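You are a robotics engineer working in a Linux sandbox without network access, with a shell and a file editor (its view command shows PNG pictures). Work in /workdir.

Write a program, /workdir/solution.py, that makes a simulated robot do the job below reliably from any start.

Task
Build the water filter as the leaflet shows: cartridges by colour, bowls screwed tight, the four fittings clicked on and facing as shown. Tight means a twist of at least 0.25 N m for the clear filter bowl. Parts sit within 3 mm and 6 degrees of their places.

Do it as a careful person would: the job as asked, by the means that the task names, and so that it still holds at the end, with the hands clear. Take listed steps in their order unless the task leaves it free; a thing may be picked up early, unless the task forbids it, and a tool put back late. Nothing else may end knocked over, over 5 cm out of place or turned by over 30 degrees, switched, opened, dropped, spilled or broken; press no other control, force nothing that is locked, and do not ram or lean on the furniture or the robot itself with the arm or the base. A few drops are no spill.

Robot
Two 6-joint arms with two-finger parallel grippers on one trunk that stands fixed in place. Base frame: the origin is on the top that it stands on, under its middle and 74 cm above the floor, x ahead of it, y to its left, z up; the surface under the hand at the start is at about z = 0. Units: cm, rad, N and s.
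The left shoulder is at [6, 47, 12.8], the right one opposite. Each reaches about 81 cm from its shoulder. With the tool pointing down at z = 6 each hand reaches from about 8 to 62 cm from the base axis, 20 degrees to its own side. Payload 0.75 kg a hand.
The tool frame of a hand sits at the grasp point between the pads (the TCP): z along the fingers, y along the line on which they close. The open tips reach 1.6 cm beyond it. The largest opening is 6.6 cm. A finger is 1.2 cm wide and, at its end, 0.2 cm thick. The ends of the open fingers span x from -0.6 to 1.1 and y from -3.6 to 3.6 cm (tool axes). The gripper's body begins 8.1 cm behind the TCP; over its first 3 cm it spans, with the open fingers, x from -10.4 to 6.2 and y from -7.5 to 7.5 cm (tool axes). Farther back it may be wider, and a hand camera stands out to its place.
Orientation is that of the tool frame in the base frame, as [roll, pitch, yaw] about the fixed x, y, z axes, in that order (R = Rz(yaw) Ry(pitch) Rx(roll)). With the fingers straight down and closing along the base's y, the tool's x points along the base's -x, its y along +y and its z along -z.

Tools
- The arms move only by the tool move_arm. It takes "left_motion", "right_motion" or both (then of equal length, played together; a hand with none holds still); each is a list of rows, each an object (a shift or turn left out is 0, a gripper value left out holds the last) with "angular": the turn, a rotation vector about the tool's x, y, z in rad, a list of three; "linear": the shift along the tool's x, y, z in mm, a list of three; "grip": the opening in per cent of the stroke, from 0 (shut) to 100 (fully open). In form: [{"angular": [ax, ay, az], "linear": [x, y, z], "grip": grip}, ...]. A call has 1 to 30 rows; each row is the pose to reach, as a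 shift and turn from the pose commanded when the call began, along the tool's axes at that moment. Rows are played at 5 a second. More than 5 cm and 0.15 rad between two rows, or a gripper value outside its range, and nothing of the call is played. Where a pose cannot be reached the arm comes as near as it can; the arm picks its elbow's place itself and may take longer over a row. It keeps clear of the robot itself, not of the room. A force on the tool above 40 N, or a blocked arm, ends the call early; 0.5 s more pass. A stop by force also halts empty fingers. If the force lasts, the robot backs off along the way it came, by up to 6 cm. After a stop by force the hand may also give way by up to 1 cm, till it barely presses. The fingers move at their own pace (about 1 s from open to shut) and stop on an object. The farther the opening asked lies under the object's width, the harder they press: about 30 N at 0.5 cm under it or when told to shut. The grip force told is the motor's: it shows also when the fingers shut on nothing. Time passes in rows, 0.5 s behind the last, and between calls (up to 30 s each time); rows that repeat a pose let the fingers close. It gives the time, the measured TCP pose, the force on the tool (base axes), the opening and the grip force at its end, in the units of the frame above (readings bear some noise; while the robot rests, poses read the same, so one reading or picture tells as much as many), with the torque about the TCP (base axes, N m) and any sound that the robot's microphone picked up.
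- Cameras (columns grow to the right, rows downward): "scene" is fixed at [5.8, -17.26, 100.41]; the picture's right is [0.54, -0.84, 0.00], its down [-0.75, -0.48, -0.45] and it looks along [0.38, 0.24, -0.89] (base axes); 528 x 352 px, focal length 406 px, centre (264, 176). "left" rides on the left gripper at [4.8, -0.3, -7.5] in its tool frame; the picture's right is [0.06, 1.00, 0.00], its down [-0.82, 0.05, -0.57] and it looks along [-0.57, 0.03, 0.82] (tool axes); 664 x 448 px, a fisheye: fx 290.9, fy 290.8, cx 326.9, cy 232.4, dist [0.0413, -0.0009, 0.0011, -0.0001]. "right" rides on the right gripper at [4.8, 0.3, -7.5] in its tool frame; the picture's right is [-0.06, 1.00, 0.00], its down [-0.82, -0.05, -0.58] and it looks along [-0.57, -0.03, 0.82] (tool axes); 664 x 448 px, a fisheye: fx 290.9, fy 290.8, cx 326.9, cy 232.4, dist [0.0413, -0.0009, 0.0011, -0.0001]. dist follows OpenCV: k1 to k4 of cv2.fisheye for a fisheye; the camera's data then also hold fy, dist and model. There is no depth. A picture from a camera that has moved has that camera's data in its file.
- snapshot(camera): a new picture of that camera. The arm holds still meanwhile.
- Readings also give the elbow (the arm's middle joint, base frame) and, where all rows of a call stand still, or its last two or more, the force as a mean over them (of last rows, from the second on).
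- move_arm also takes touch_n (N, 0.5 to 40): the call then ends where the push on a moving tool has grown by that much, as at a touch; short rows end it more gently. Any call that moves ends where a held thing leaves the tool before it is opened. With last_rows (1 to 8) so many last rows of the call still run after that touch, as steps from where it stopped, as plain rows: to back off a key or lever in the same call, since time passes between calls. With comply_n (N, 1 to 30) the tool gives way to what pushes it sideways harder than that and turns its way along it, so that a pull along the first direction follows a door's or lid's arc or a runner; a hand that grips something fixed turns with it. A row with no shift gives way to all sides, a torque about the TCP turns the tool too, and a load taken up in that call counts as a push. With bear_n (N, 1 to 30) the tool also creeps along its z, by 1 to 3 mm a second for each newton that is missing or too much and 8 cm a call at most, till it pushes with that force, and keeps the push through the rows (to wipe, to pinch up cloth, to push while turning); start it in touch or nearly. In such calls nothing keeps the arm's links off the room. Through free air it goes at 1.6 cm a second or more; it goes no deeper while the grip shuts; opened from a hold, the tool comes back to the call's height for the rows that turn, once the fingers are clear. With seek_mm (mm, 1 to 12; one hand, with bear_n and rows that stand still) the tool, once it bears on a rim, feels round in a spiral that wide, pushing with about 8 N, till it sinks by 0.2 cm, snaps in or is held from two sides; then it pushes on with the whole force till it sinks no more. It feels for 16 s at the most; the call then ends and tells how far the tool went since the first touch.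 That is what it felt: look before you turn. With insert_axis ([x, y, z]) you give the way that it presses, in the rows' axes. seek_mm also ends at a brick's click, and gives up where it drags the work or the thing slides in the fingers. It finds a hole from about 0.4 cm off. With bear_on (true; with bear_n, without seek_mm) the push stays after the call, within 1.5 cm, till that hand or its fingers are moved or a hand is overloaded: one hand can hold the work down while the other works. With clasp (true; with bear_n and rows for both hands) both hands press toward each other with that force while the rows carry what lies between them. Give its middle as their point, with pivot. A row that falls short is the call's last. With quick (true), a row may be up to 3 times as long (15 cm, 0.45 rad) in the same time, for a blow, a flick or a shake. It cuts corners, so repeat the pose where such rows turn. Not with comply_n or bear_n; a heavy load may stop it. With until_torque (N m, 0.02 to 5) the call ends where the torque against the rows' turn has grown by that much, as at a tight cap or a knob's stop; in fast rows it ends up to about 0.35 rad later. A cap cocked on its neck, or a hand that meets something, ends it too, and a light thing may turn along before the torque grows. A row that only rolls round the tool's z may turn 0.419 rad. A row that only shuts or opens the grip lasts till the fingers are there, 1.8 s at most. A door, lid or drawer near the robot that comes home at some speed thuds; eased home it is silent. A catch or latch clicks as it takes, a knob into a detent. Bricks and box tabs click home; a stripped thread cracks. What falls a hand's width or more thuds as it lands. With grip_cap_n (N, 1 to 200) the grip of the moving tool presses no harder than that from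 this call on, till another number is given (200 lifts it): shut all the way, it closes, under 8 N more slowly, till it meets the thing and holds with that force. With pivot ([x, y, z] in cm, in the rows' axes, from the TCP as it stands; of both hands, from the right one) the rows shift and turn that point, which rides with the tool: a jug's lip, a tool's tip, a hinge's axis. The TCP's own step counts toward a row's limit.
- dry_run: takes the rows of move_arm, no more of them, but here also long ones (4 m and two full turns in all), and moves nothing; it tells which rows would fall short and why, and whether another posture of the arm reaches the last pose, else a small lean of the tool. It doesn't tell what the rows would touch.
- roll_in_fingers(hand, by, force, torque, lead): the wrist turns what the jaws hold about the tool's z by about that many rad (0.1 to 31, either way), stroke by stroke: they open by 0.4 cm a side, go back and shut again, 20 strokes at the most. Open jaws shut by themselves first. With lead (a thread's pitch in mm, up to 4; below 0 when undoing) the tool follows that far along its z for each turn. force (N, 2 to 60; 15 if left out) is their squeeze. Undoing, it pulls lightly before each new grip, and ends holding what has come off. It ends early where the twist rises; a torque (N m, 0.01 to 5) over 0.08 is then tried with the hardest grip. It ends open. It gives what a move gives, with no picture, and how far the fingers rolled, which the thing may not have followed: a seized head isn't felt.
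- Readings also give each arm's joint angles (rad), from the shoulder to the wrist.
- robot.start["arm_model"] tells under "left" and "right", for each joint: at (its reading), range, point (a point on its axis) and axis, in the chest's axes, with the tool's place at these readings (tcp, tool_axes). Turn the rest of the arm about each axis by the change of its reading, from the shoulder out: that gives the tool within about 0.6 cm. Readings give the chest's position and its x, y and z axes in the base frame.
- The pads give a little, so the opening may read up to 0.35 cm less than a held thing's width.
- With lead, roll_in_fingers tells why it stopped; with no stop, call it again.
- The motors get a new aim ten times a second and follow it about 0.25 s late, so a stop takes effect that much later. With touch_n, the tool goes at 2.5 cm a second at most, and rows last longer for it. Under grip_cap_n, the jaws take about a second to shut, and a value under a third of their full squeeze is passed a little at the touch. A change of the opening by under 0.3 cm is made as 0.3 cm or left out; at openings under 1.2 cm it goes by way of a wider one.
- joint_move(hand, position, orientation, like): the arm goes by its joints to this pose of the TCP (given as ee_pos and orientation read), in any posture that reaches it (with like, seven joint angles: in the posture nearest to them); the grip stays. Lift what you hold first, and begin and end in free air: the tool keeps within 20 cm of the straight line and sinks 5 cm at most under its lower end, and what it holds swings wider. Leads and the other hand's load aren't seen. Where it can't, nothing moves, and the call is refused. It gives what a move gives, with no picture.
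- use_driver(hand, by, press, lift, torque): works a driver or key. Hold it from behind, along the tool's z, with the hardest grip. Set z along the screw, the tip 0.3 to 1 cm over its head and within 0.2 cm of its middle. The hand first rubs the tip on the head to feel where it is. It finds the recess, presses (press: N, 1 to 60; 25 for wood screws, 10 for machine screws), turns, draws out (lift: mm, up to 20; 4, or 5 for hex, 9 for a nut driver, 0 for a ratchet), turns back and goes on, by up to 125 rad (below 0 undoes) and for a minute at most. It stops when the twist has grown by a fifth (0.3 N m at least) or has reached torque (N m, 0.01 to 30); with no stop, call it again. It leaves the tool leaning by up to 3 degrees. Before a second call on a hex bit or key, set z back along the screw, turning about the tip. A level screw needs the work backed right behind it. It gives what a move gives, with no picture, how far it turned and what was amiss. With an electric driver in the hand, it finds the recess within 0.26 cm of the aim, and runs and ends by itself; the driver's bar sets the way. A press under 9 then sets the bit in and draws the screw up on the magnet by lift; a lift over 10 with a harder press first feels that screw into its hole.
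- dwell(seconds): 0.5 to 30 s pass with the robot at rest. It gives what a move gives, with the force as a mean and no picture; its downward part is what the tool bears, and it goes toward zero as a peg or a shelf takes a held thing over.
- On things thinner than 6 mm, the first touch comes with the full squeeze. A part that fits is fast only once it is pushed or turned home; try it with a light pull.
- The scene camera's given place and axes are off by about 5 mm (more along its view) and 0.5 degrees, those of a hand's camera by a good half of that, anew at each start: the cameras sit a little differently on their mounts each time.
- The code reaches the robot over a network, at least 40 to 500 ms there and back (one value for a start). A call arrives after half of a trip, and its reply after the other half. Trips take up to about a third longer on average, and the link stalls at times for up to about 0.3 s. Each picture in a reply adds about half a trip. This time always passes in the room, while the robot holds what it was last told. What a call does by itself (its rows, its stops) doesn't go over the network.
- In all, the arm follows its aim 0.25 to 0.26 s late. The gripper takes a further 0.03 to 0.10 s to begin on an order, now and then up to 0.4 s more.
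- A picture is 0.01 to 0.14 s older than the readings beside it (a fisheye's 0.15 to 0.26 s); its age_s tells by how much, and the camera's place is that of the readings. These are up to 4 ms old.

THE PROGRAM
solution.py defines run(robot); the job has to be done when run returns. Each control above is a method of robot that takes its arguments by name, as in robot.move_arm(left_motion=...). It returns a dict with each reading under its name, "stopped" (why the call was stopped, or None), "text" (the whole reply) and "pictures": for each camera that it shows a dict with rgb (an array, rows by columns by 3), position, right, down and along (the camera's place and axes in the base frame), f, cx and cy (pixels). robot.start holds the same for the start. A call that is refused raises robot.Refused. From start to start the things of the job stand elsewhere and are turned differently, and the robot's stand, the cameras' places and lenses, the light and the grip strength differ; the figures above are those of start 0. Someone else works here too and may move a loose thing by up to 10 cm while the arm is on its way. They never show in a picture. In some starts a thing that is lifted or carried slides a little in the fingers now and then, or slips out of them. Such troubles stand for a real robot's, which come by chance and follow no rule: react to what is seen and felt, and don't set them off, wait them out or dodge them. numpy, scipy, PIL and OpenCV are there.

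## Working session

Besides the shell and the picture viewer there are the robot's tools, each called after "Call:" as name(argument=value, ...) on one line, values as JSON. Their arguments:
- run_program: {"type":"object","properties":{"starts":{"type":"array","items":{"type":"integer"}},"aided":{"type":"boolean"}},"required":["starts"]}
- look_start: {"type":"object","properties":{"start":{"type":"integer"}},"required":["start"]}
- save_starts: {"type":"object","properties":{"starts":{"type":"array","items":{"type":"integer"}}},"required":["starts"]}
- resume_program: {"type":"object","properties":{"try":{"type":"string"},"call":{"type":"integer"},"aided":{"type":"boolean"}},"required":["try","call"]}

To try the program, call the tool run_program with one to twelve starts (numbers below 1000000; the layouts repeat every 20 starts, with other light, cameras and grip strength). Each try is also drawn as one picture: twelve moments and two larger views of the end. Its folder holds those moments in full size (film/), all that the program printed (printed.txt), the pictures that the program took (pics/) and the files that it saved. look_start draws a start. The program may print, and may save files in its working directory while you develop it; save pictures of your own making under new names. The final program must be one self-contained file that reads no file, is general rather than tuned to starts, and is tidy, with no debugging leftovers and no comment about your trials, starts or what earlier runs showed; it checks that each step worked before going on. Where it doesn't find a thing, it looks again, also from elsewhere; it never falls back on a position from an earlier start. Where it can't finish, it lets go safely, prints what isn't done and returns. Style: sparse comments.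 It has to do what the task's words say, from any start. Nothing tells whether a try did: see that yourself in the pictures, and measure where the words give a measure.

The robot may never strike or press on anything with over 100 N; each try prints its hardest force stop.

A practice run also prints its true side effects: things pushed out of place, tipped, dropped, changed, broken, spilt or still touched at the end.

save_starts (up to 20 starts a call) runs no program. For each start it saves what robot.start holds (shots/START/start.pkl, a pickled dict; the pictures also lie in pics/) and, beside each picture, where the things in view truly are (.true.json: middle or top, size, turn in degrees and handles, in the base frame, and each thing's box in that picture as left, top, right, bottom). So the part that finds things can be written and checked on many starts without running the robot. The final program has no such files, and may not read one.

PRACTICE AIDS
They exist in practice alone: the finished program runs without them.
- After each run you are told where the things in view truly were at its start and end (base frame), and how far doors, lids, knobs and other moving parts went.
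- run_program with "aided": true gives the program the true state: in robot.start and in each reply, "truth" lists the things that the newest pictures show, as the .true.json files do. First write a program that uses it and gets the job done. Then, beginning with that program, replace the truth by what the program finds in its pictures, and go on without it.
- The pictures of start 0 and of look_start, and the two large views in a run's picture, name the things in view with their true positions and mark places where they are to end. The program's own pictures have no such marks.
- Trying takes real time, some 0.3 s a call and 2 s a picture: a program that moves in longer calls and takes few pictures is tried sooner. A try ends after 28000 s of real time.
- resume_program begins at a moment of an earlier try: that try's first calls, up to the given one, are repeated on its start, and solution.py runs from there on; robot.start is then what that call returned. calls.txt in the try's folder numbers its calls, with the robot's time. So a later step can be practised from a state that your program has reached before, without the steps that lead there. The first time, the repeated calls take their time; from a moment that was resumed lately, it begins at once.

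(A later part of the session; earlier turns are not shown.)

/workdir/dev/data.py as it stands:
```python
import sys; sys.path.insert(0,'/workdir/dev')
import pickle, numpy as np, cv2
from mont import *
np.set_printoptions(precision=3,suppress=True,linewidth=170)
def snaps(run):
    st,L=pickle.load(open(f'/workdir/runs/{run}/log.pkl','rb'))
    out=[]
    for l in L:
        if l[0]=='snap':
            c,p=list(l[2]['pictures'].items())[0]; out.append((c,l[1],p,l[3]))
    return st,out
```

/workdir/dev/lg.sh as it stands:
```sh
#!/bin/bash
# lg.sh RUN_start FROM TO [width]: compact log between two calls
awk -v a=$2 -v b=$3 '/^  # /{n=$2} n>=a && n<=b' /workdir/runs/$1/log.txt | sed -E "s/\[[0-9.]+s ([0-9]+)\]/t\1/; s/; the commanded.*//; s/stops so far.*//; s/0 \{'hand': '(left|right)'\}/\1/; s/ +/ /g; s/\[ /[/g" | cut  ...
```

View /workdir/start0/pics/000_scene.png

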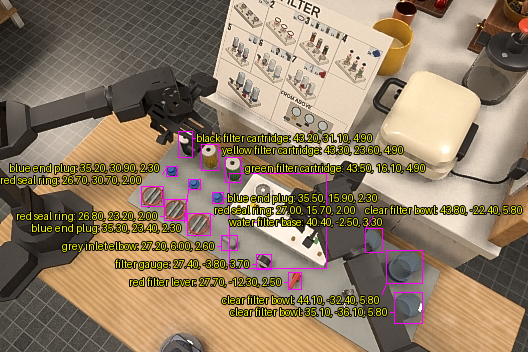

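```bash
cd /workdir; cat dev/vis.py | head -60; ls runs | tail -20; ls /tmp/*.pkl; diff v/src_027/c_parts.py src/c_parts.py | head -150
```

```text
import sys; sys.path.insert(0,'/workdir/dev')
from data import *
import glob,json,time
for _f in sorted(glob.glob('/workdir/src/*.py')): exec(compile(open(_f).read(),_f,'exec'))
def draw(view,items,scale=2,crop=None,flip=True):
    im=cv2.resize(view.rgb.astype(np.uint8),None,fx=scale,fy=scale,interpolation=cv2.INTER_CUBIC)
    for e in items:
        for i,u in enumerate(e.uv):
            cv2.circle(im,tuple(np.round(((u+.5)*scale-.5)*8).astype(int)),6,(0,255,255),-1,cv2.LINE_AA,3)
            if hasattr(e,'found') and e.sure[i]>0.3: cv2.circle(im,tuple(np.round(((e.found[i]+.5)*scale-.5)*8).astype(int)),5,(255,0,255),-1,cv2.LINE_AA,3)
    if flip: im=im[::-1,::-1]
    if crop: im=im[int(crop[1]*scale):int(crop[3]*scale),int(crop[0]*scale):int(crop[2]*scale)]
    return np.ascontiguousarray(im)
def toolT(r,n): return frame(r[n+'_ee_pos'],Rotation.from_euler('xyz',r[n+'_orientation']).as_matrix())
def sil(p,eye):
    front=p.planes[:,:3]@eye+p.planes[:,3]>0
    rim=front[p.faces[:,0]]!=front[p.faces[:,1]]
    n=unit(np.cross(p.a[rim]-eye,p.b[rim]-eye)); return n*np.sign(n@(eye-p.centre))[:,None]
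def sdist(P,T,rays,index):
    eye=inv(T)[:3,3]; loc=rays@T[:3,:3]; r=np.zeros(len(rays))
    for i in set(index):
        m=index==i
        if isinstance(P[i],Tube):
            a,b=P[i].path[:-1]-eye,P[i].path[1:]-eye; L=loc[m][:,None]
            pa=a-(L*a).sum(2,keepdims=True)*L; pb=b-(L*b).sum(2,keepdims=True)*L; d=pb-pa
            t=np.clip(-(pa*d).sum(2)/((d*d).sum(2)+1e-12),0,1)[...,None]; dist=np.linalg.norm(pa+t*d,axis=2)
            r[m]=291*((dist-P[i].radius)/np.linalg.norm(a,axis=1)).min(1)
        else: r[m]=291*(loc[m]@sil(P[i],eye).T).max(1)
    return r
def bundle(model,D,free,views,Ts,oths,reaches=(14,10,8,6,4,3,2,2),prior=None,fixpose=False):
    D=dict(D); Ts=list(Ts); nf=len(free); D0=dict(D)
    for reach in reaches:
        P=model(D); Pd=[model({**D,k:D[k]+1e-3}) for k in free]
        Js=[];rs=[];ws=[];E=[]
        for j,(v,T,o) in enumerate(zip(views,Ts,oths)):
            e=Edges(v,P,T,o); e.search(reach); E.append(e)
            if not len(e.P): continue
            rays=v.ray(e.found); r=sdist(P,T,rays,e.index); e.r=r
            J=np.zeros((len(r),nf+6*len(views)))
            for k in range(nf): J[:,k]=(sdist(Pd[k],T,rays,e.index)-r)/1e-3
            if not fixpose:
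                for k in range(6): J[:,nf+6*j+k]=(sdist(P,twist(1e-4*np.eye(6)[k])@T,rays,e.index)-r)/1e-4
            Js.append(J);rs.append(r);ws.append(e.sure*e.weight)
        J=np.vstack(Js);r=np.concatenate(rs);w0=np.concatenate(ws); s=np.zeros(J.shape[1])
        for width in np.geomspace(reach,max(0.6,reach/4),6):
            w=w0/(1+((r+J@s)/width)**2)**2
            H=J.T@(J*w[:,None])+np.eye(len(s))*20; s=-np.linalg.solve(H,J.T@(w*r))
        for k,n in enumerate(free): D[n]+=s[k]
        Ts=[twist(s[nf+6*j:nf+6*j+6])@T for j,T in enumerate(Ts)]
    sd=np.sqrt(np.diag(np.linalg.inv(H)))
    print('med',np.median(np.abs(r[w0>0.1])).round(3),' '.join(f'{n}={D[n]:.3f}({sd[k]:.3f})' for k,n in enumerate(free)))
    return D,Ts,E
024_start0
025_start1
025_start2
025_start3
025_start4
025_start5
025_start6
026_start0
027_start1
027_start10
027_start11
027_start12
027_start2
027_start3
027_start4
027_start5
027_start6
027_start7
027_start8
027_start9
/tmp/cams.pkl
/tmp/ck.pkl
/tmp/ck13.pkl
/tmp/ck14.pkl
/tmp/ck17.pkl
/tmp/ck17b.pkl
/tmp/ck6.pkl
/tmp/cp_1.pkl
/tmp/cp_10.pkl
/tmp/cp_11.pkl
/tmp/cp_12.pkl
/tmp/cp_2.pkl
/tmp/cp_3.pkl
/tmp/cp_4.pkl
/tmp/cp_5.pkl
/tmp/cp_6.pkl
/tmp/cp_7.pkl
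/tmp/cp_8.pkl
/tmp/cp_9.pkl
/tmp/res.pkl
/tmp/res2.pkl
0a1,19
> class Grip:
>     """Where a part is taken: the pads close on `width` at `point`, and the tips go `dip` beyond it.
> 
>     The hand comes from one of the `sides`; with one of the `leans` it can take the part straight to its seat.
>     """
> 
>     def __init__(self, point, width, dip, sides=range(-180, 180, 10), leans=range(0, 51, 5), wall=0.0):
>         self.point, self.width, self.dip, self.sides, self.leans = np.array(point, float), width, dip, sides, leans
>         self.wall = wall  # how far to the side of the point the pads close
>         self.opening = min(STROKE, width + (1.3 if wall else 1.8))
>         self.pieces, self.play = None, np.array([1, 0.4, 1, 0.12, 0.3, 0.12])  # how it shows and shifts in the fingers
> 
>     def hand(self, side, lean):
>         """The hand's pose in the part's frame."""
>         R, slant = pointing(np.radians(side), np.radians(lean)), np.radians(min(abs(lean), 50))
>         depth = max(1.55 - (self.dip - 0.5 * np.sin(slant)) / np.cos(slant), 0.3)
>         return frame(self.point - R @ [0.25 + 0.13 * depth, -self.wall, depth], R)
> 
> 
4,13c23,25
<     def __init__(self, name, pieces, posts, grasp=(0, 0, 0), dip=1.5, width=0.0, mouth=1.3,
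<                  rest=frame(), faces=False, wall=0.0, lean=50, squeeze=200, behind=False,
<                  pushes=(6, 12, 20, 28)):
<         self.name, self.pieces, self.faces = name, pieces, faces
<         self.plain = pieces  # as it shows between the fingers
<         self.pushes = pushes  # the forces with which it is pushed while it is held
<         self.behind = behind  # taken with the camera on its far side
<         self.mouth = mouth  # how high over its seat it meets what takes it
<         self.wall = wall  # how far to the side of its middle it is taken
<         self.lean, self.squeeze = lean, squeeze  # the most that the hand may lean and press
---
>     def __init__(self, name, pieces, posts, grips=(), ups=(Z,), rest=frame(), stand=(), mouth=1.3,
>                  faces=False, squeeze=200, pushes=(6,), clarity=0.55):
>         self.name, self.pieces, self.grips, self.faces = name, pieces, grips, faces
15,17c27,50
<         self.top = self.posts[:, 3].max()
<         self.grasp, self.dip, self.width = np.array(grasp, float), dip, width  # the tips go `dip` below `grasp`
<         self.rest = rest  # how it stands on the mat
---
>         self.stand = np.array(stand, float).reshape(-1, 4)  # the same for what it rests on in the kit
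>         self.rest = rest  # how it stands in the kit
>         self.ups = unit(np.array(ups, float))  # the directions that can point up when it has fallen
>         self.mouth = mouth  # how high over its seat it meets what takes it
>         self.squeeze, self.pushes = squeeze, pushes  # the forces with which it is held and pushed on
>         self.clarity = clarity  # the share of its outline that has to be seen
>         self.points = np.vstack([piece.points for piece in pieces])
>         self.middle = (self.points.min(0) + self.points.max(0)) / 2
>         self.top = self.points[:, 2].max()
> 
>     def heights(self, T):
>         z = carry(T, self.points)[:, 2]
>         return z.min(), z.max()
> 
>     def laid(self, R, spot):
>         """Its pose when it is turned by R and touches down with its middle over a spot."""
>         return frame(spot - R @ self.middle * [1, 1, 0] - Z * self.heights(frame(R=R))[0], R)
> 
>     def falls(self):
>         """The ways in which it can lie."""
>         for up in self.ups:
>             R = turn(unit(np.cross(up, Z) + 1e-6 * Y) * np.arccos(up[2]))
>             count = 1 if abs(up[2]) == 1 and not self.faces else 18
>             yield from (turn(Z * 2 * np.pi * k / count) @ R for k in range(count))
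26c59
<     ], [(0, 0, 1.85, 7.8)], (0, 0, 6.2), 1.5, 3.62, 1.9)
---
>     ], [(0, 0, 1.85, 7.8)], [Grip((0, 0, 6.2), 3.62, 1.5)], (Z, X), mouth=1.9, pushes=(6, 12, 20, 28))
28a62
> STROKE = 6.6
31c65,68
< NECK = np.vstack([2.2 * Z, 2.4 * ARCH[:13] + [-2.4, 0, 8.15], 1.25 * ARCH[12:] + [-3.95, 0, 9.3], [-5.2, 0, 8]])
---
> NECK = np.vstack([2.2 * Z, 2.33 * ARCH[:13] + [-2.33, 0, 8.12], 1.35 * ARCH[12:] + [-3.84, 0, 9.1], [-5.19, 0, 8]])
> PEG = [(0, 0, 0.45, 1.3)]
> FRONT, FLANK, ANY_LEAN = (0, 180), (-90, 90), range(-50, 51, 5)
> 
33,34c70,72
<     Tube(2.64 * CIRCLE + 0.24 * Z, 0.24, 'red'),
< ], [(0, 0, 2.9, 0.5)], (0, 0, 0.24), 0.7, 0.48, 1.45, frame(0.74 * Z), wall=2.64, squeeze=10)
---
>     Tube(2.62 * CIRCLE + 0.24 * Z, 0.24, 'red'),
> ], [(0, 0, 2.9, 0.5)], [Grip((0, 0, 0.24), 0.48, 0.7, wall=2.62)], rest=frame(0.74 * Z), mouth=1.45, squeeze=10,
>     stand=[(x, y, 0.3, 0.74) for x in np.linspace(-2.8, 2.8, 12) for y in (-0.8, 0.8)])
36a75
>     lathe([(0.45, 0), (0.55, 0.2), (0.55, 1.04)], 'blue', weight=0.3),
39c78,79
< ], [(0, 0, 1.5, 2.4)], (0, 0, 2.0), 0.5, 1.58, 1.1, frame(0.1 * Z))
---
> ], [(0, 0, 1.5, 2.4)], [Grip((0, 0, 2.0), 1.58, 0.5), Grip((0, 0, 1.2), 2.98, 0.8, leans=())],
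>     (Z, (0.74, 0, 0.67), (0.82, 0, -0.57), -Z), frame(0.1 * Z), [(0, 0, 1, 1.14)], 1.1, pushes=(6, 12, 20, 28))
43c83
< ], [(0, 0, 2.9, 9.6)], (0, 0, 8.0), 1.3, 5.4, 9.5, lean=35)
---
> ], [(0, 0, 2.9, 9.6)], [Grip((0, 0, 8.0), 5.4, 1.3, leans=range(0, 36, 5))], (Z, X, -Z), mouth=9.5)
48c88,89
< ], [(0, 0, 1, 3.2), (0, 2.0, 0.9, 3.2)], (0, 0.8, 2.4), 1.2, 3.6, faces=True, pushes=(6, 14))
---
> ], [(0, 0, 1, 3.2), (0, 2.0, 0.9, 3.2)], [Grip((0, 0.8, 2.4), 3.6, 1.2, FRONT, ANY_LEAN)],
>     (Z, X, -X), stand=PEG, faces=True)
53c94,96
< ], [(0, 0.8, 1, 5.4), (0, -0.8, 1, 5.4)], (0, 0, 3.7), 1.2, 3.38, faces=True, pushes=(6, 14))
---
> ], [(0, 0.8, 1, 5.4), (0, -0.8, 1, 5.4)],
>     [Grip((0, 0, 3.7), 3.38, 1.2, FRONT, ANY_LEAN), Grip((0, 0, 3.7), 1.65, 1.2, FLANK, ())],
>     (Z, X, -X, (0, 1, 0.2), (0, -1, 0.2)), stand=PEG, faces=True)
57c100,102
< ], [(0, 0, 1, 3), (-2.4, 0, 1, 3)], (0, 0, 1.5), 1.0, 1.95, faces=True, pushes=(6, 14))
---
> ], [(0, 0, 1, 3), (-2.4, 0, 1, 3)],
>     [Grip((0, 0, 1.5), 1.95, 1.0, FRONT, ANY_LEAN), Grip((-1.22, 0, 2.5), 4.33, 0.8, FLANK, ())],
>     (Z, (0.14, 1, 0), (0.14, -1, 0), -Z), stand=PEG, faces=True)
62,64c107,111
< ], [(0, 0, 1, 11), (-2.6, 0, 1, 11), (-5.2, 0, 1, 11)], (0, 0, 3.75), 1.3, 0.94,
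<     rest=frame(0.09 * Z, turn(-0.095 * Y)), faces=True, lean=15, behind=True, pushes=(6, 14, 22, 28, 30))
< SPOUT.plain = [*SPOUT.pieces[:2], Tube(NECK, 0.47, None)]
---
> ], [(0, 0, 1, 11), (-2.6, 0, 1, 11), (-5.2, 0, 1, 11)],
>     [Grip((0, 0, 3.75), 0.94, 1.3, (180,), (-5, -10, -15, 0)), Grip((0, 0, 4.5), 0.94, 0.8, FLANK, ())],
>     (Y, -Y), frame(0.1 * Z, turn((0.015, -0.097, -0.05))), PEG, faces=True, pushes=(3,), clarity=0.45)
> SPOUT.grips[0].pieces = [*SPOUT.pieces[:2], Tube(NECK, 0.47, None)]
> SPOUT.grips[0].play = np.array([1, 0.15, 0.3, 0.01, 0.01, 0.01])
```

```bash
cd /workdir; for s in 8 9 10 11 12; do echo "== $s"; grep -E "left the (fingers|tool)|Trying|SKIP|thud" runs/027_start$s/log.txt | sed -E 's/\[[0-9.]+s ([0-9]+)\]/t\1/; s/F \[.*\] o/o/; s/; the commanded.*//' | cut -c1-210; done
```

```text
== 8
  # 61 t120 move_arm 6  [20.3, 14.09, 8.86] o 0.0 24.8 stopped in row 5 (right hand): the held thing left the tool
!! 61 travel: Lost the seal ring left the fingers
  # 76 t143 move_arm 6  [19.29, 14.57, 9.25] o 0.0 24.6 stopped in row 6 (right hand): the held thing left the tool
!! 76 travel: Lost the seal ring left the fingers
SKIP 89 seal ring socket 3 the seal ring could not be fitted
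SKIP 111 seal ring socket 2 the seal ring could not be fitted
SKIP 299 end plug cartridge 3 the end plug could not be fitted
SKIP 333 end plug cartridge 2 the end plug could not be fitted
SKIP 373 end plug cartridge 1 the end plug could not be fitted
SKIP 645 bowl socket 2 the bowl could not be fitted
!! 683 stroke: Lost the bowl left the fingers
  # 742 t1240 move_arm 9  [36.82, -15.19, 21.36] o 0.0 23.7 stopped in row 6 (right hand): the held thing left the tool
!! 742 travel: Lost the bowl left the fingers
SKIP 742 bowl socket 3 the bowl left the fingers
SKIP 1016 spout its pin no spout was found
== 9
SKIP 131 seal ring socket 1 the seal ring could not be fitted
  # 332 t497 move_arm 11  [34.49, -19.19, 21.88] o 0.0 25.6 stopped in row 7 (right hand): the held thing left the tool
!! 332 travel: Lost the bowl left the fingers
== 10
SKIP 182 seal ring socket 2 the seal ring could not be fitted
SKIP 184 seal ring socket 1 no seal ring was found
  # 226 t403 move_arm 10  [43.72, 34.93, 17.12] o 0.0 18.8 stopped in row 5 (left hand): the held thing left the tool
!! 226 travel: Lost the black cartridge left the fingers
  # 565 t1055 move_arm 11  [41.72, 2.03, 21.09] o 0.85 0.0 stopped in row 6 (left hand): the held thing left the tool
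!! 565 travel: Lost the bowl left the fingers
SKIP 642 bowl socket 2 the bowl could not be fitted
  # 656 t1216 move_arm 11  [29.54, 5.29, 22.05] o 0.0 23.7 stopped in row 7 (right hand): the held thing left the tool
!! 656 travel: Lost the bowl left the fingers
== 11
  # 60 t150 move_arm 25  [22.06, 17.33, 10.94] o 0.0 0.1 stopped in row 1 (right hand): the held thing left the tool
!! 60 travel: Lost the seal ring left the fingers
SKIP 184 seal ring socket 3 the seal ring could not be fitted
SKIP 302 seal ring socket 2 no seal ring was found
SKIP 304 seal ring socket 1 no seal ring was found
  # 508 t1013 move_arm 11  [42.65, -21.8, 20.47] o 0.0 26.5 stopped in row 6 (right hand): the held thing left the tool
!! 508 travel: Lost the bowl left the fingers
  # 699 t1463 move_arm 10  [39.21, -2.44, 22.8] o 0.0 23.6 stopped in row 7 (right hand): the held thing left the tool
!! 699 travel: Lost the bowl left the fingers
SKIP 699 bowl socket 2 the bowl left the fingers
SKIP 821 bowl socket 3 the bowl could not be fitted
SKIP 960 gauge its pin the gauge could not be fitted
  # 980 t1984 move_arm 16  [36.31, 10.9, 12.06] o 0.0 26.0 stopped in row 13 (left hand): the held thing left the tool
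!! 980 travel: Lost the inlet elbow left the fingers
SKIP 992 inlet elbow its pin no inlet elbow was found
!! 1010 pick: Lost the lever left the fingers
SKIP 1022 lever its pin no lever was found
  # 1025 t2083 move_arm 30  [29.02, -25.74, 17.84] o 2.68 0.0  heard: thud | stops so far: 7, the hardest at 50 N
== 12
SKIP 201 seal ring socket 2 the seal ring could not be fitted
SKIP 203 seal ring socket 1 no seal ring was found
  # 506 t925 move_arm 11  [39.82, -33.78, 20.98] o 0.0 23.7 stopped in row 6 (right hand): the held thing left the tool
!! 506 travel: Lost the bowl left the fingers
  # 594 t1078 move_arm 10  [37.75, -3.7, 22.37] o 0.0 23.6 stopped in row 6 (right hand): the held thing left the tool
!! 594 travel: Lost the bowl left the fingers
SKIP 637 bowl socket 2 the bowl could not be fitted
```

```bash
cd /workdir; for s in 8 9 10 11 12; do echo "== $s"; grep TRUTH runs/027_start$s/log.txt | tail -1 | sed 's/), (/\n/g' | cut -c1-90 | grep -vE ", 0\)?\]?$" ; done 2>/dev/null | head -80
```

```text
== 8
'yellow filter cartridge', [36.9, 2.8, 7.6], -100.0, 1
'black filter cartridge', [36.5, -5.8, 7.5], -135.0, 1
'green filter cartridge', [31.9, -16.9, 5.4], 20.0, 91
'blue end plug', [26.1, 15.8, 2.2], -127.0, 180
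'clear filter bowl', [46.3, -6.9, 2.8], 7.0, 92
== 9
== 10
== 11
'blue end plug', [37.6, 6.9, 11.6], -96.0, 1
'black filter cartridge', [39.8, -1.4, 7.6], -115.0, 2
'blue end plug', [39.9, -1.3, 11.7], -110.0, 1
'green filter cartridge', [41.6, -9.6, 7.8], -135.0, 5
'blue end plug', [41.2, -9.5, 11.8], -135.0, 5
'grey inlet elbow', [31.2, 9.3, 5.2], 93.0, 91
'red filter lever', [29.3, -27.1, 1.8], 167.0, 90)]
== 12
'green filter cartridge', [39.4, -13.0, 7.5], -143.0, 1
'blue end plug', [39.4, -13.0, 11.6], -144.0, 1
```

```bash
cd /workdir; for sn in "8 742" "9 332" "10 226" "10 565" "10 656" "11 508" "11 699" "11 980" "12 506" "12 594" "8 61" "11 60"; do set -- $sn; echo "== $1 $2"; dev/lg.sh 027_start$1 $(($2-2)) $(($2+4)) 150 | grep -vE "fit .* (base|fingers)" | head -9; done
```

```text
== 8 742
 # 740 t1238 move_arm 2 [36.67, -15.16, 12.81] F [2.0, 2.8, -0.9] T [-0.01, -0.24, 0.0] o 5.28 30.7 
740 stroke (right [2.4 -8.6 3. ] 130.00) -> False
 # 741 t1238 snapshot right 206
 fit 741 bowl 0.39 49 |x|=4.9 [-0.73 3.44 3.25 0.98 0.48 0.21]
 fit 741 bowl 0.53 96 |x|=2.4 [0.25 2.25 0.28 -0.05 0.54 0.25]
!! 741 watch: Trouble the bowl is not seen in the hand
 held [37.78 -16.25 4.49] hold [1.16 -0.72 8.2 ] tilt 2.4 truth ('clear filter bowl', [36.6, -14.3, 9.2], -178.0, 0)
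 # 742 t1240 move_arm 9 [36.82, -15.19, 21.36] F [-4.5, -3.4, -3.2] T [0.3, -0.14, -0.01] o 0.0 23.7 stopped in row 6 (right hand): the held thing lef
!! 742 travel: Lost the bowl left the fingers
== 9 332
 # 330 t494 move_arm 7 [34.6, -18.91, 12.09] F [2.7, 3.9, -1.2] T [-0.19, 0.08, -0.01] o 5.34 33.4 
 # 331 t494 snapshot right 104
 fit 331 bowl 0.97 175 |x|=0.3 [0.3 0. -0.03 0.11 0.02 -0.07]
331 watch (right) -> None
 held [34.28 -19.59 3.22] hold [2.51 -0.03 8.17] tilt 0.3 truth ('clear filter bowl', [34.6, -19.4, 8.1], -89.0, 0)
331 pick (right bowl[34.37 -19.61 0.88] 0.07 15) -> None
 # 332 t497 move_arm 11 [34.49, -19.19, 21.88] F [-0.1, 1.0, 0.6] T [-0.02, 0.12, 0.0] o 0.0 25.6 stopped in row 7 (right hand): the held thing left t
!! 332 travel: Lost the bowl left the fingers
 # 333 t497 joint_move right [34.47, -19.22, 21.88] F [-0.1, -2.3, -3.3] T [0.24, -0.09, 0.04] o 0.0 26.0 
== 10 226
 # 224 t400 move_arm 7 [43.68, 34.95, 10.16] F [3.4, -1.4, -0.5] T [0.04, 0.3, 0.07] o 3.5 33.1 
 # 225 t400 snapshot left 70
 fit 225 black cartridge 0.77 192 |x|=0.5 [-0.31 0.09 -0.33 0.13 -0.07 0.03]
225 watch (left) -> None
 held [43.59 35.21 3.39] hold [2.93 -0.01 5.91] tilt 0.5 truth ('black filter cartridge', [43.7, 35.0, 7.3], -91.0, 0)
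225 pick (left black cartridge[43.55 35.09 0.95] -0.90 25) -> None
 # 226 t403 move_arm 10 [43.72, 34.93, 17.12] F [0.8, -1.1, 0.0] T [0.09, 0.03, -0.02] o 0.0 18.8 stopped in row 5 (left hand): the held thing left th
!! 226 travel: Lost the black cartridge left the fingers
 # 227 t404 joint_move left [43.69, 34.94, 17.11] F [-1.6, 0.2, -4.0] T [-0.06, -0.28, -0.05] o 0.0 19.3 
== 10 565
 # 563 t1052 move_arm 7 [41.51, 1.96, 13.8] F [-1.7, 4.3, -14.9] T [0.32, 0.42, -0.33] o 5.27 31.3 
 # 564 t1052 snapshot left 163
 fit 564 bowl 0.79 144 |x|=2.6 [0.97 0. 2.24 -0.32 -0.68 0.13]
564 watch (left) -> None
 held [41.69 2.24 4.43] hold [3.57 0.09 8.33] tilt 0.8 truth ('clear filter bowl', [41.7, 2.1, 9.3], -142.0, 1)
564 pick (left bowl[41.83 1.59 4.31] -60.87 25) -> None
 # 565 t1055 move_arm 11 [41.72, 2.03, 21.09] F [5.0, -6.9, 4.5] T [0.24, 0.15, -0.02] o 0.85 0.0 stopped in row 6 (left hand): the held thing left th
!! 565 travel: Lost the bowl left the fingers
 # 566 t1056 joint_move left [41.7, 2.07, 21.07] F [-4.0, 3.8, -4.9] T [-0.09, -0.13, 0.03] o 0.0 25.7 
== 10 656
 # 654 t1213 move_arm 7 [29.53, 5.25, 12.1] F [-1.9, -10.7, -5.2] T [0.2, -0.12, 0.12] o 5.27 32.9 
 # 655 t1213 snapshot right 185
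 fit 655 bowl 0.86 140 |x|=0.2 [0.08 0.04 -0.12 0.14 0.01 -0.07]
655 watch (right) -> None
 held [28.89 5.86 3.65] hold [4.25 -0.04 7.08] tilt 0.7 truth ('clear filter bowl', [29.1, 5.6, 8.5], -38.0, 0)
655 pick (right bowl[28.88 5.95 1.02] 19.61 30) -> None
 # 656 t1216 move_arm 11 [29.54, 5.29, 22.05] F [3.4, 11.5, 5.6] T [-0.24, 0.06, -0.14] o 0.0 23.7 stopped in row 7 (right hand): the held thing left 
!! 656 travel: Lost the bowl left the fingers
 # 657 t1217 joint_move right [29.58, 5.28, 22.06] F [3.1, 10.8, 4.6] T [-0.24, 0.16, -0.12] o 0.0 24.0 
== 11 508
 # 506 t1010 move_arm 7 [42.66, -21.73, 12.09] F [-2.2, -1.8, -3.7] T [0.19, -0.1, 0.03] o 5.34 33.1 
 # 507 t1010 snapshot right 140
 fit 507 bowl 0.94 171 |x|=0.2 [-0.09 -0.02 0.02 0.17 -0.01 -0.07]
507 watch (right) -> None
 held [41.9 -22.25 3.45] hold [2.23 -0.05 8.09] tilt 0.2 truth ('clear filter bowl', [42.9, -22.4, 8.2], -88.0, 0)
507 pick (right bowl[41.98 -22.23 1.05] 1.71 15) -> None
 # 508 t1013 move_arm 11 [42.65, -21.8, 20.47] F [1.0, -0.2, 0.3] T [0.13, -0.02, 0.03] o 0.0 26.5 stopped in row 6 (right hand): the held thing left 
!! 508 travel: Lost the bowl left the fingers
 # 509 t1014 joint_move right [42.64, -21.81, 20.47] F [2.9, 1.5, 1.8] T [-0.13, 0.1, -0.02] o 0.0 26.2 
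== 11 699
 # 697 t1458 joint_move right [39.53, -1.39, 16.31] F [-1.3, -0.8, -20.6] T [0.31, -0.4, 0.08] o 5.26 31.9 
 # 698 t1460 move_arm 13 [40.57, -1.53, 14.39] F [3.0, -2.4, -8.2] T [0.69, 0.42, 0.13] o 5.29 32.8 stopped in row 6 (right hand): the force on the to
!! 698 travel: Trouble the right arm was stopped on its way: stopped in row 6 (right hand): the force on the tool passed its limit at 40 N (the readin
 # 699 t1463 move_arm 10 [39.21, -2.44, 22.8] F [5.6, 9.4, 6.1] T [-0.28, 0.12, -0.08] o 0.0 23.6 stopped in row 7 (right hand): the held thing left t
!! 699 travel: Lost the bowl left the fingers
SKIP 699 bowl socket 2 the bowl left the fingers
 # 700 t1465 move_arm 7 [37.73, -4.89, 27.02] F [8.6, 14.1, 7.9] T [-0.26, 0.17, -0.06] o 0.0 23.6 
 # 701 t1467 joint_move right [37.73, -4.87, 27.39] F [-1.7, -4.6, -6.9] T [0.22, -0.25, 0.05] o 0.0 23.6 
 # 702 t1473 move_arm 26 [24.9, -35.8, 25.06] F [2.2, 1.8, 1.5] T [-0.15, 0.19, 0.0] o 0.0 23.6 
== 11 980
 # 978 t1976 snapshot left 234
 fit 978 inlet elbow 0.82 107 |x|=0.4 [0.06 -0.05 -0.06 -0.14 -0.32 0.18]
978 watch (left) -> None
 held [26.47 5.69 3.44] hold [1.14 -0.79 2.85] tilt 1.4 truth ('grey inlet elbow', [26.6, 6.1, 5.2], -89.0, 1)
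978 pick (left inlet elbow[25.92 5.5 0.9 ] 2.03 5) -> None
 # 979 t1980 move_arm 11 [27.34, 6.41, 19.04] F [-3.6, 7.8, -5.9] T [-0.23, -0.03, 0.0] o 3.46 33.1 
 # 980 t1984 move_arm 16 [36.31, 10.9, 12.06] F [-3.4, 3.8, -5.9] T [-0.13, -0.22, -0.02] o 0.0 26.0 stopped in row 13 (left hand): the held thing lef
!! 980 travel: Lost the inlet elbow left the fingers
 # 981 t1986 move_arm 7 [36.22, 10.81, 18.14] F [3.8, -4.0, 1.7] T [0.1, 0.17, -0.02] o 0.0 25.8 
== 12 506
 # 504 t922 move_arm 7 [39.8, -33.51, 12.16] F [1.0, -0.2, -2.7] T [0.03, -0.09, 0.04] o 5.33 31.3 
 # 505 t922 snapshot right 140
 fit 505 bowl 0.92 166 |x|=0.3 [0.2 -0.12 -0.22 -0.07 0.05 -0.04]
505 watch (right) -> None
 held [39.4 -33.23 3.42] hold [3.67 -0. 7.58] tilt 0.5 truth ('clear filter bowl', [39.6, -33.9, 8.2], -89.0, 1)
505 pick (right bowl[39.48 -33.15 0.97] 2.21 25) -> None
 # 506 t925 move_arm 11 [39.82, -33.78, 20.98] F [-3.6, -2.3, -3.5] T [0.15, -0.17, 0.06] o 0.0 23.7 stopped in row 6 (right hand): the held thing lef
!! 506 travel: Lost the bowl left the fingers
 # 507 t926 joint_move right [39.79, -33.74, 20.99] F [-2.0, -0.1, -3.1] T [0.0, -0.11, -0.04] o 0.0 23.7 
== 12 594
 # 592 t1075 move_arm 7 [37.65, -3.61, 13.78] F [-7.0, -12.1, -18.6] T [-0.19, 0.11, -0.07] o 5.28 30.7 
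 # 593 t1075 snapshot right 160
 fit 593 bowl 0.77 142 |x|=1.8 [0.75 -0.07 -0.09 -0.12 -1.66 -0.24]
593 watch (right) -> None
 held [37.66 -3.48 4.98] hold [2.78 -0. 7.96] tilt 4.9 truth ('clear filter bowl', [37.8, -4.2, 9.8], -136.0, 4)
593 pick (right bowl[37.77 -3.11 4.34] 12.22 25) -> None
 # 594 t1078 move_arm 10 [37.75, -3.7, 22.37] F [3.7, 6.7, 4.9] T [-0.26, 0.06, -0.09] o 0.0 23.6 stopped in row 6 (right hand): the held thing left t
!! 594 travel: Lost the bowl left the fingers
 # 595 t1078 joint_move right [37.77, -3.71, 22.34] F [-1.2, -2.4, -2.4] T [0.13, 0.01, 0.06] o 0.0 24.5 
== 8 61
 # 59 t118 move_arm 7 [20.43, 14.26, 5.46] F [0.4, 12.2, 0.1] T [-0.25, 0.03, -0.24] o 0.36 10.7 
 # 60 t118 snapshot right 21
 fit 60 seal ring 0.96 141 |x|=1.0 [-0.56 0.34 0.58 0.27 -0.04 -0.42]
60 watch (right) -> None
 held [23.52 12.69 4.34] hold [0.86 -2.63 1.68] tilt 0.3 truth ('red seal ring', [22.0, 13.5, 4.0], -84.0, 1)
60 pick (right seal ring[23.28 12.7 2.75] 40.15 45) -> None
 # 61 t120 move_arm 6 [20.3, 14.09, 8.86] F [0.0, -8.9, -1.5] T [0.23, 0.0, 0.16] o 0.0 24.8 stopped in row 5 (right hand): the held thing left the to
!! 61 travel: Lost the seal ring left the fingers
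 # 62 t120 joint_move right [20.3, 14.1, 8.86] F [1.4, 7.1, 0.7] T [-0.13, 0.06, -0.09] o 0.0 24.0 
== 11 60
 # 58 t145 snapshot right 21
 fit 58 seal ring 0.96 147 |x|=0.7 [-0.58 0.29 0.27 0.03 0.07 -0.02]
58 watch (right) -> None
 held [24.79 15.92 4.26] hold [0.95 -2.61 1.61] tilt 0.5 truth ('red seal ring', [25.9, 15.8, 4.4], -84.0, 1)
58 pick (right seal ring[24.77 15.81 1.83] 61.62 45) -> None
 # 59 t148 move_arm 6 [21.92, 17.4, 11.0] F [0.3, 4.3, 0.8] T [-0.3, 0.02, -0.1] o 0.34 11.1 
 # 60 t150 move_arm 25 [22.06, 17.33, 10.94] F [-1.1, -5.1, -1.4] T [0.26, 0.02, 0.08] o 0.0 0.1 stopped in row 1 (right hand): the held thing left th
!! 60 travel: Lost the seal ring left the fingers
 # 61 t151 joint_move right [22.07, 17.31, 10.94] F [-0.5, -6.5, -1.7] T [0.28, -0.03, 0.1] o 0.0 0.0 
```

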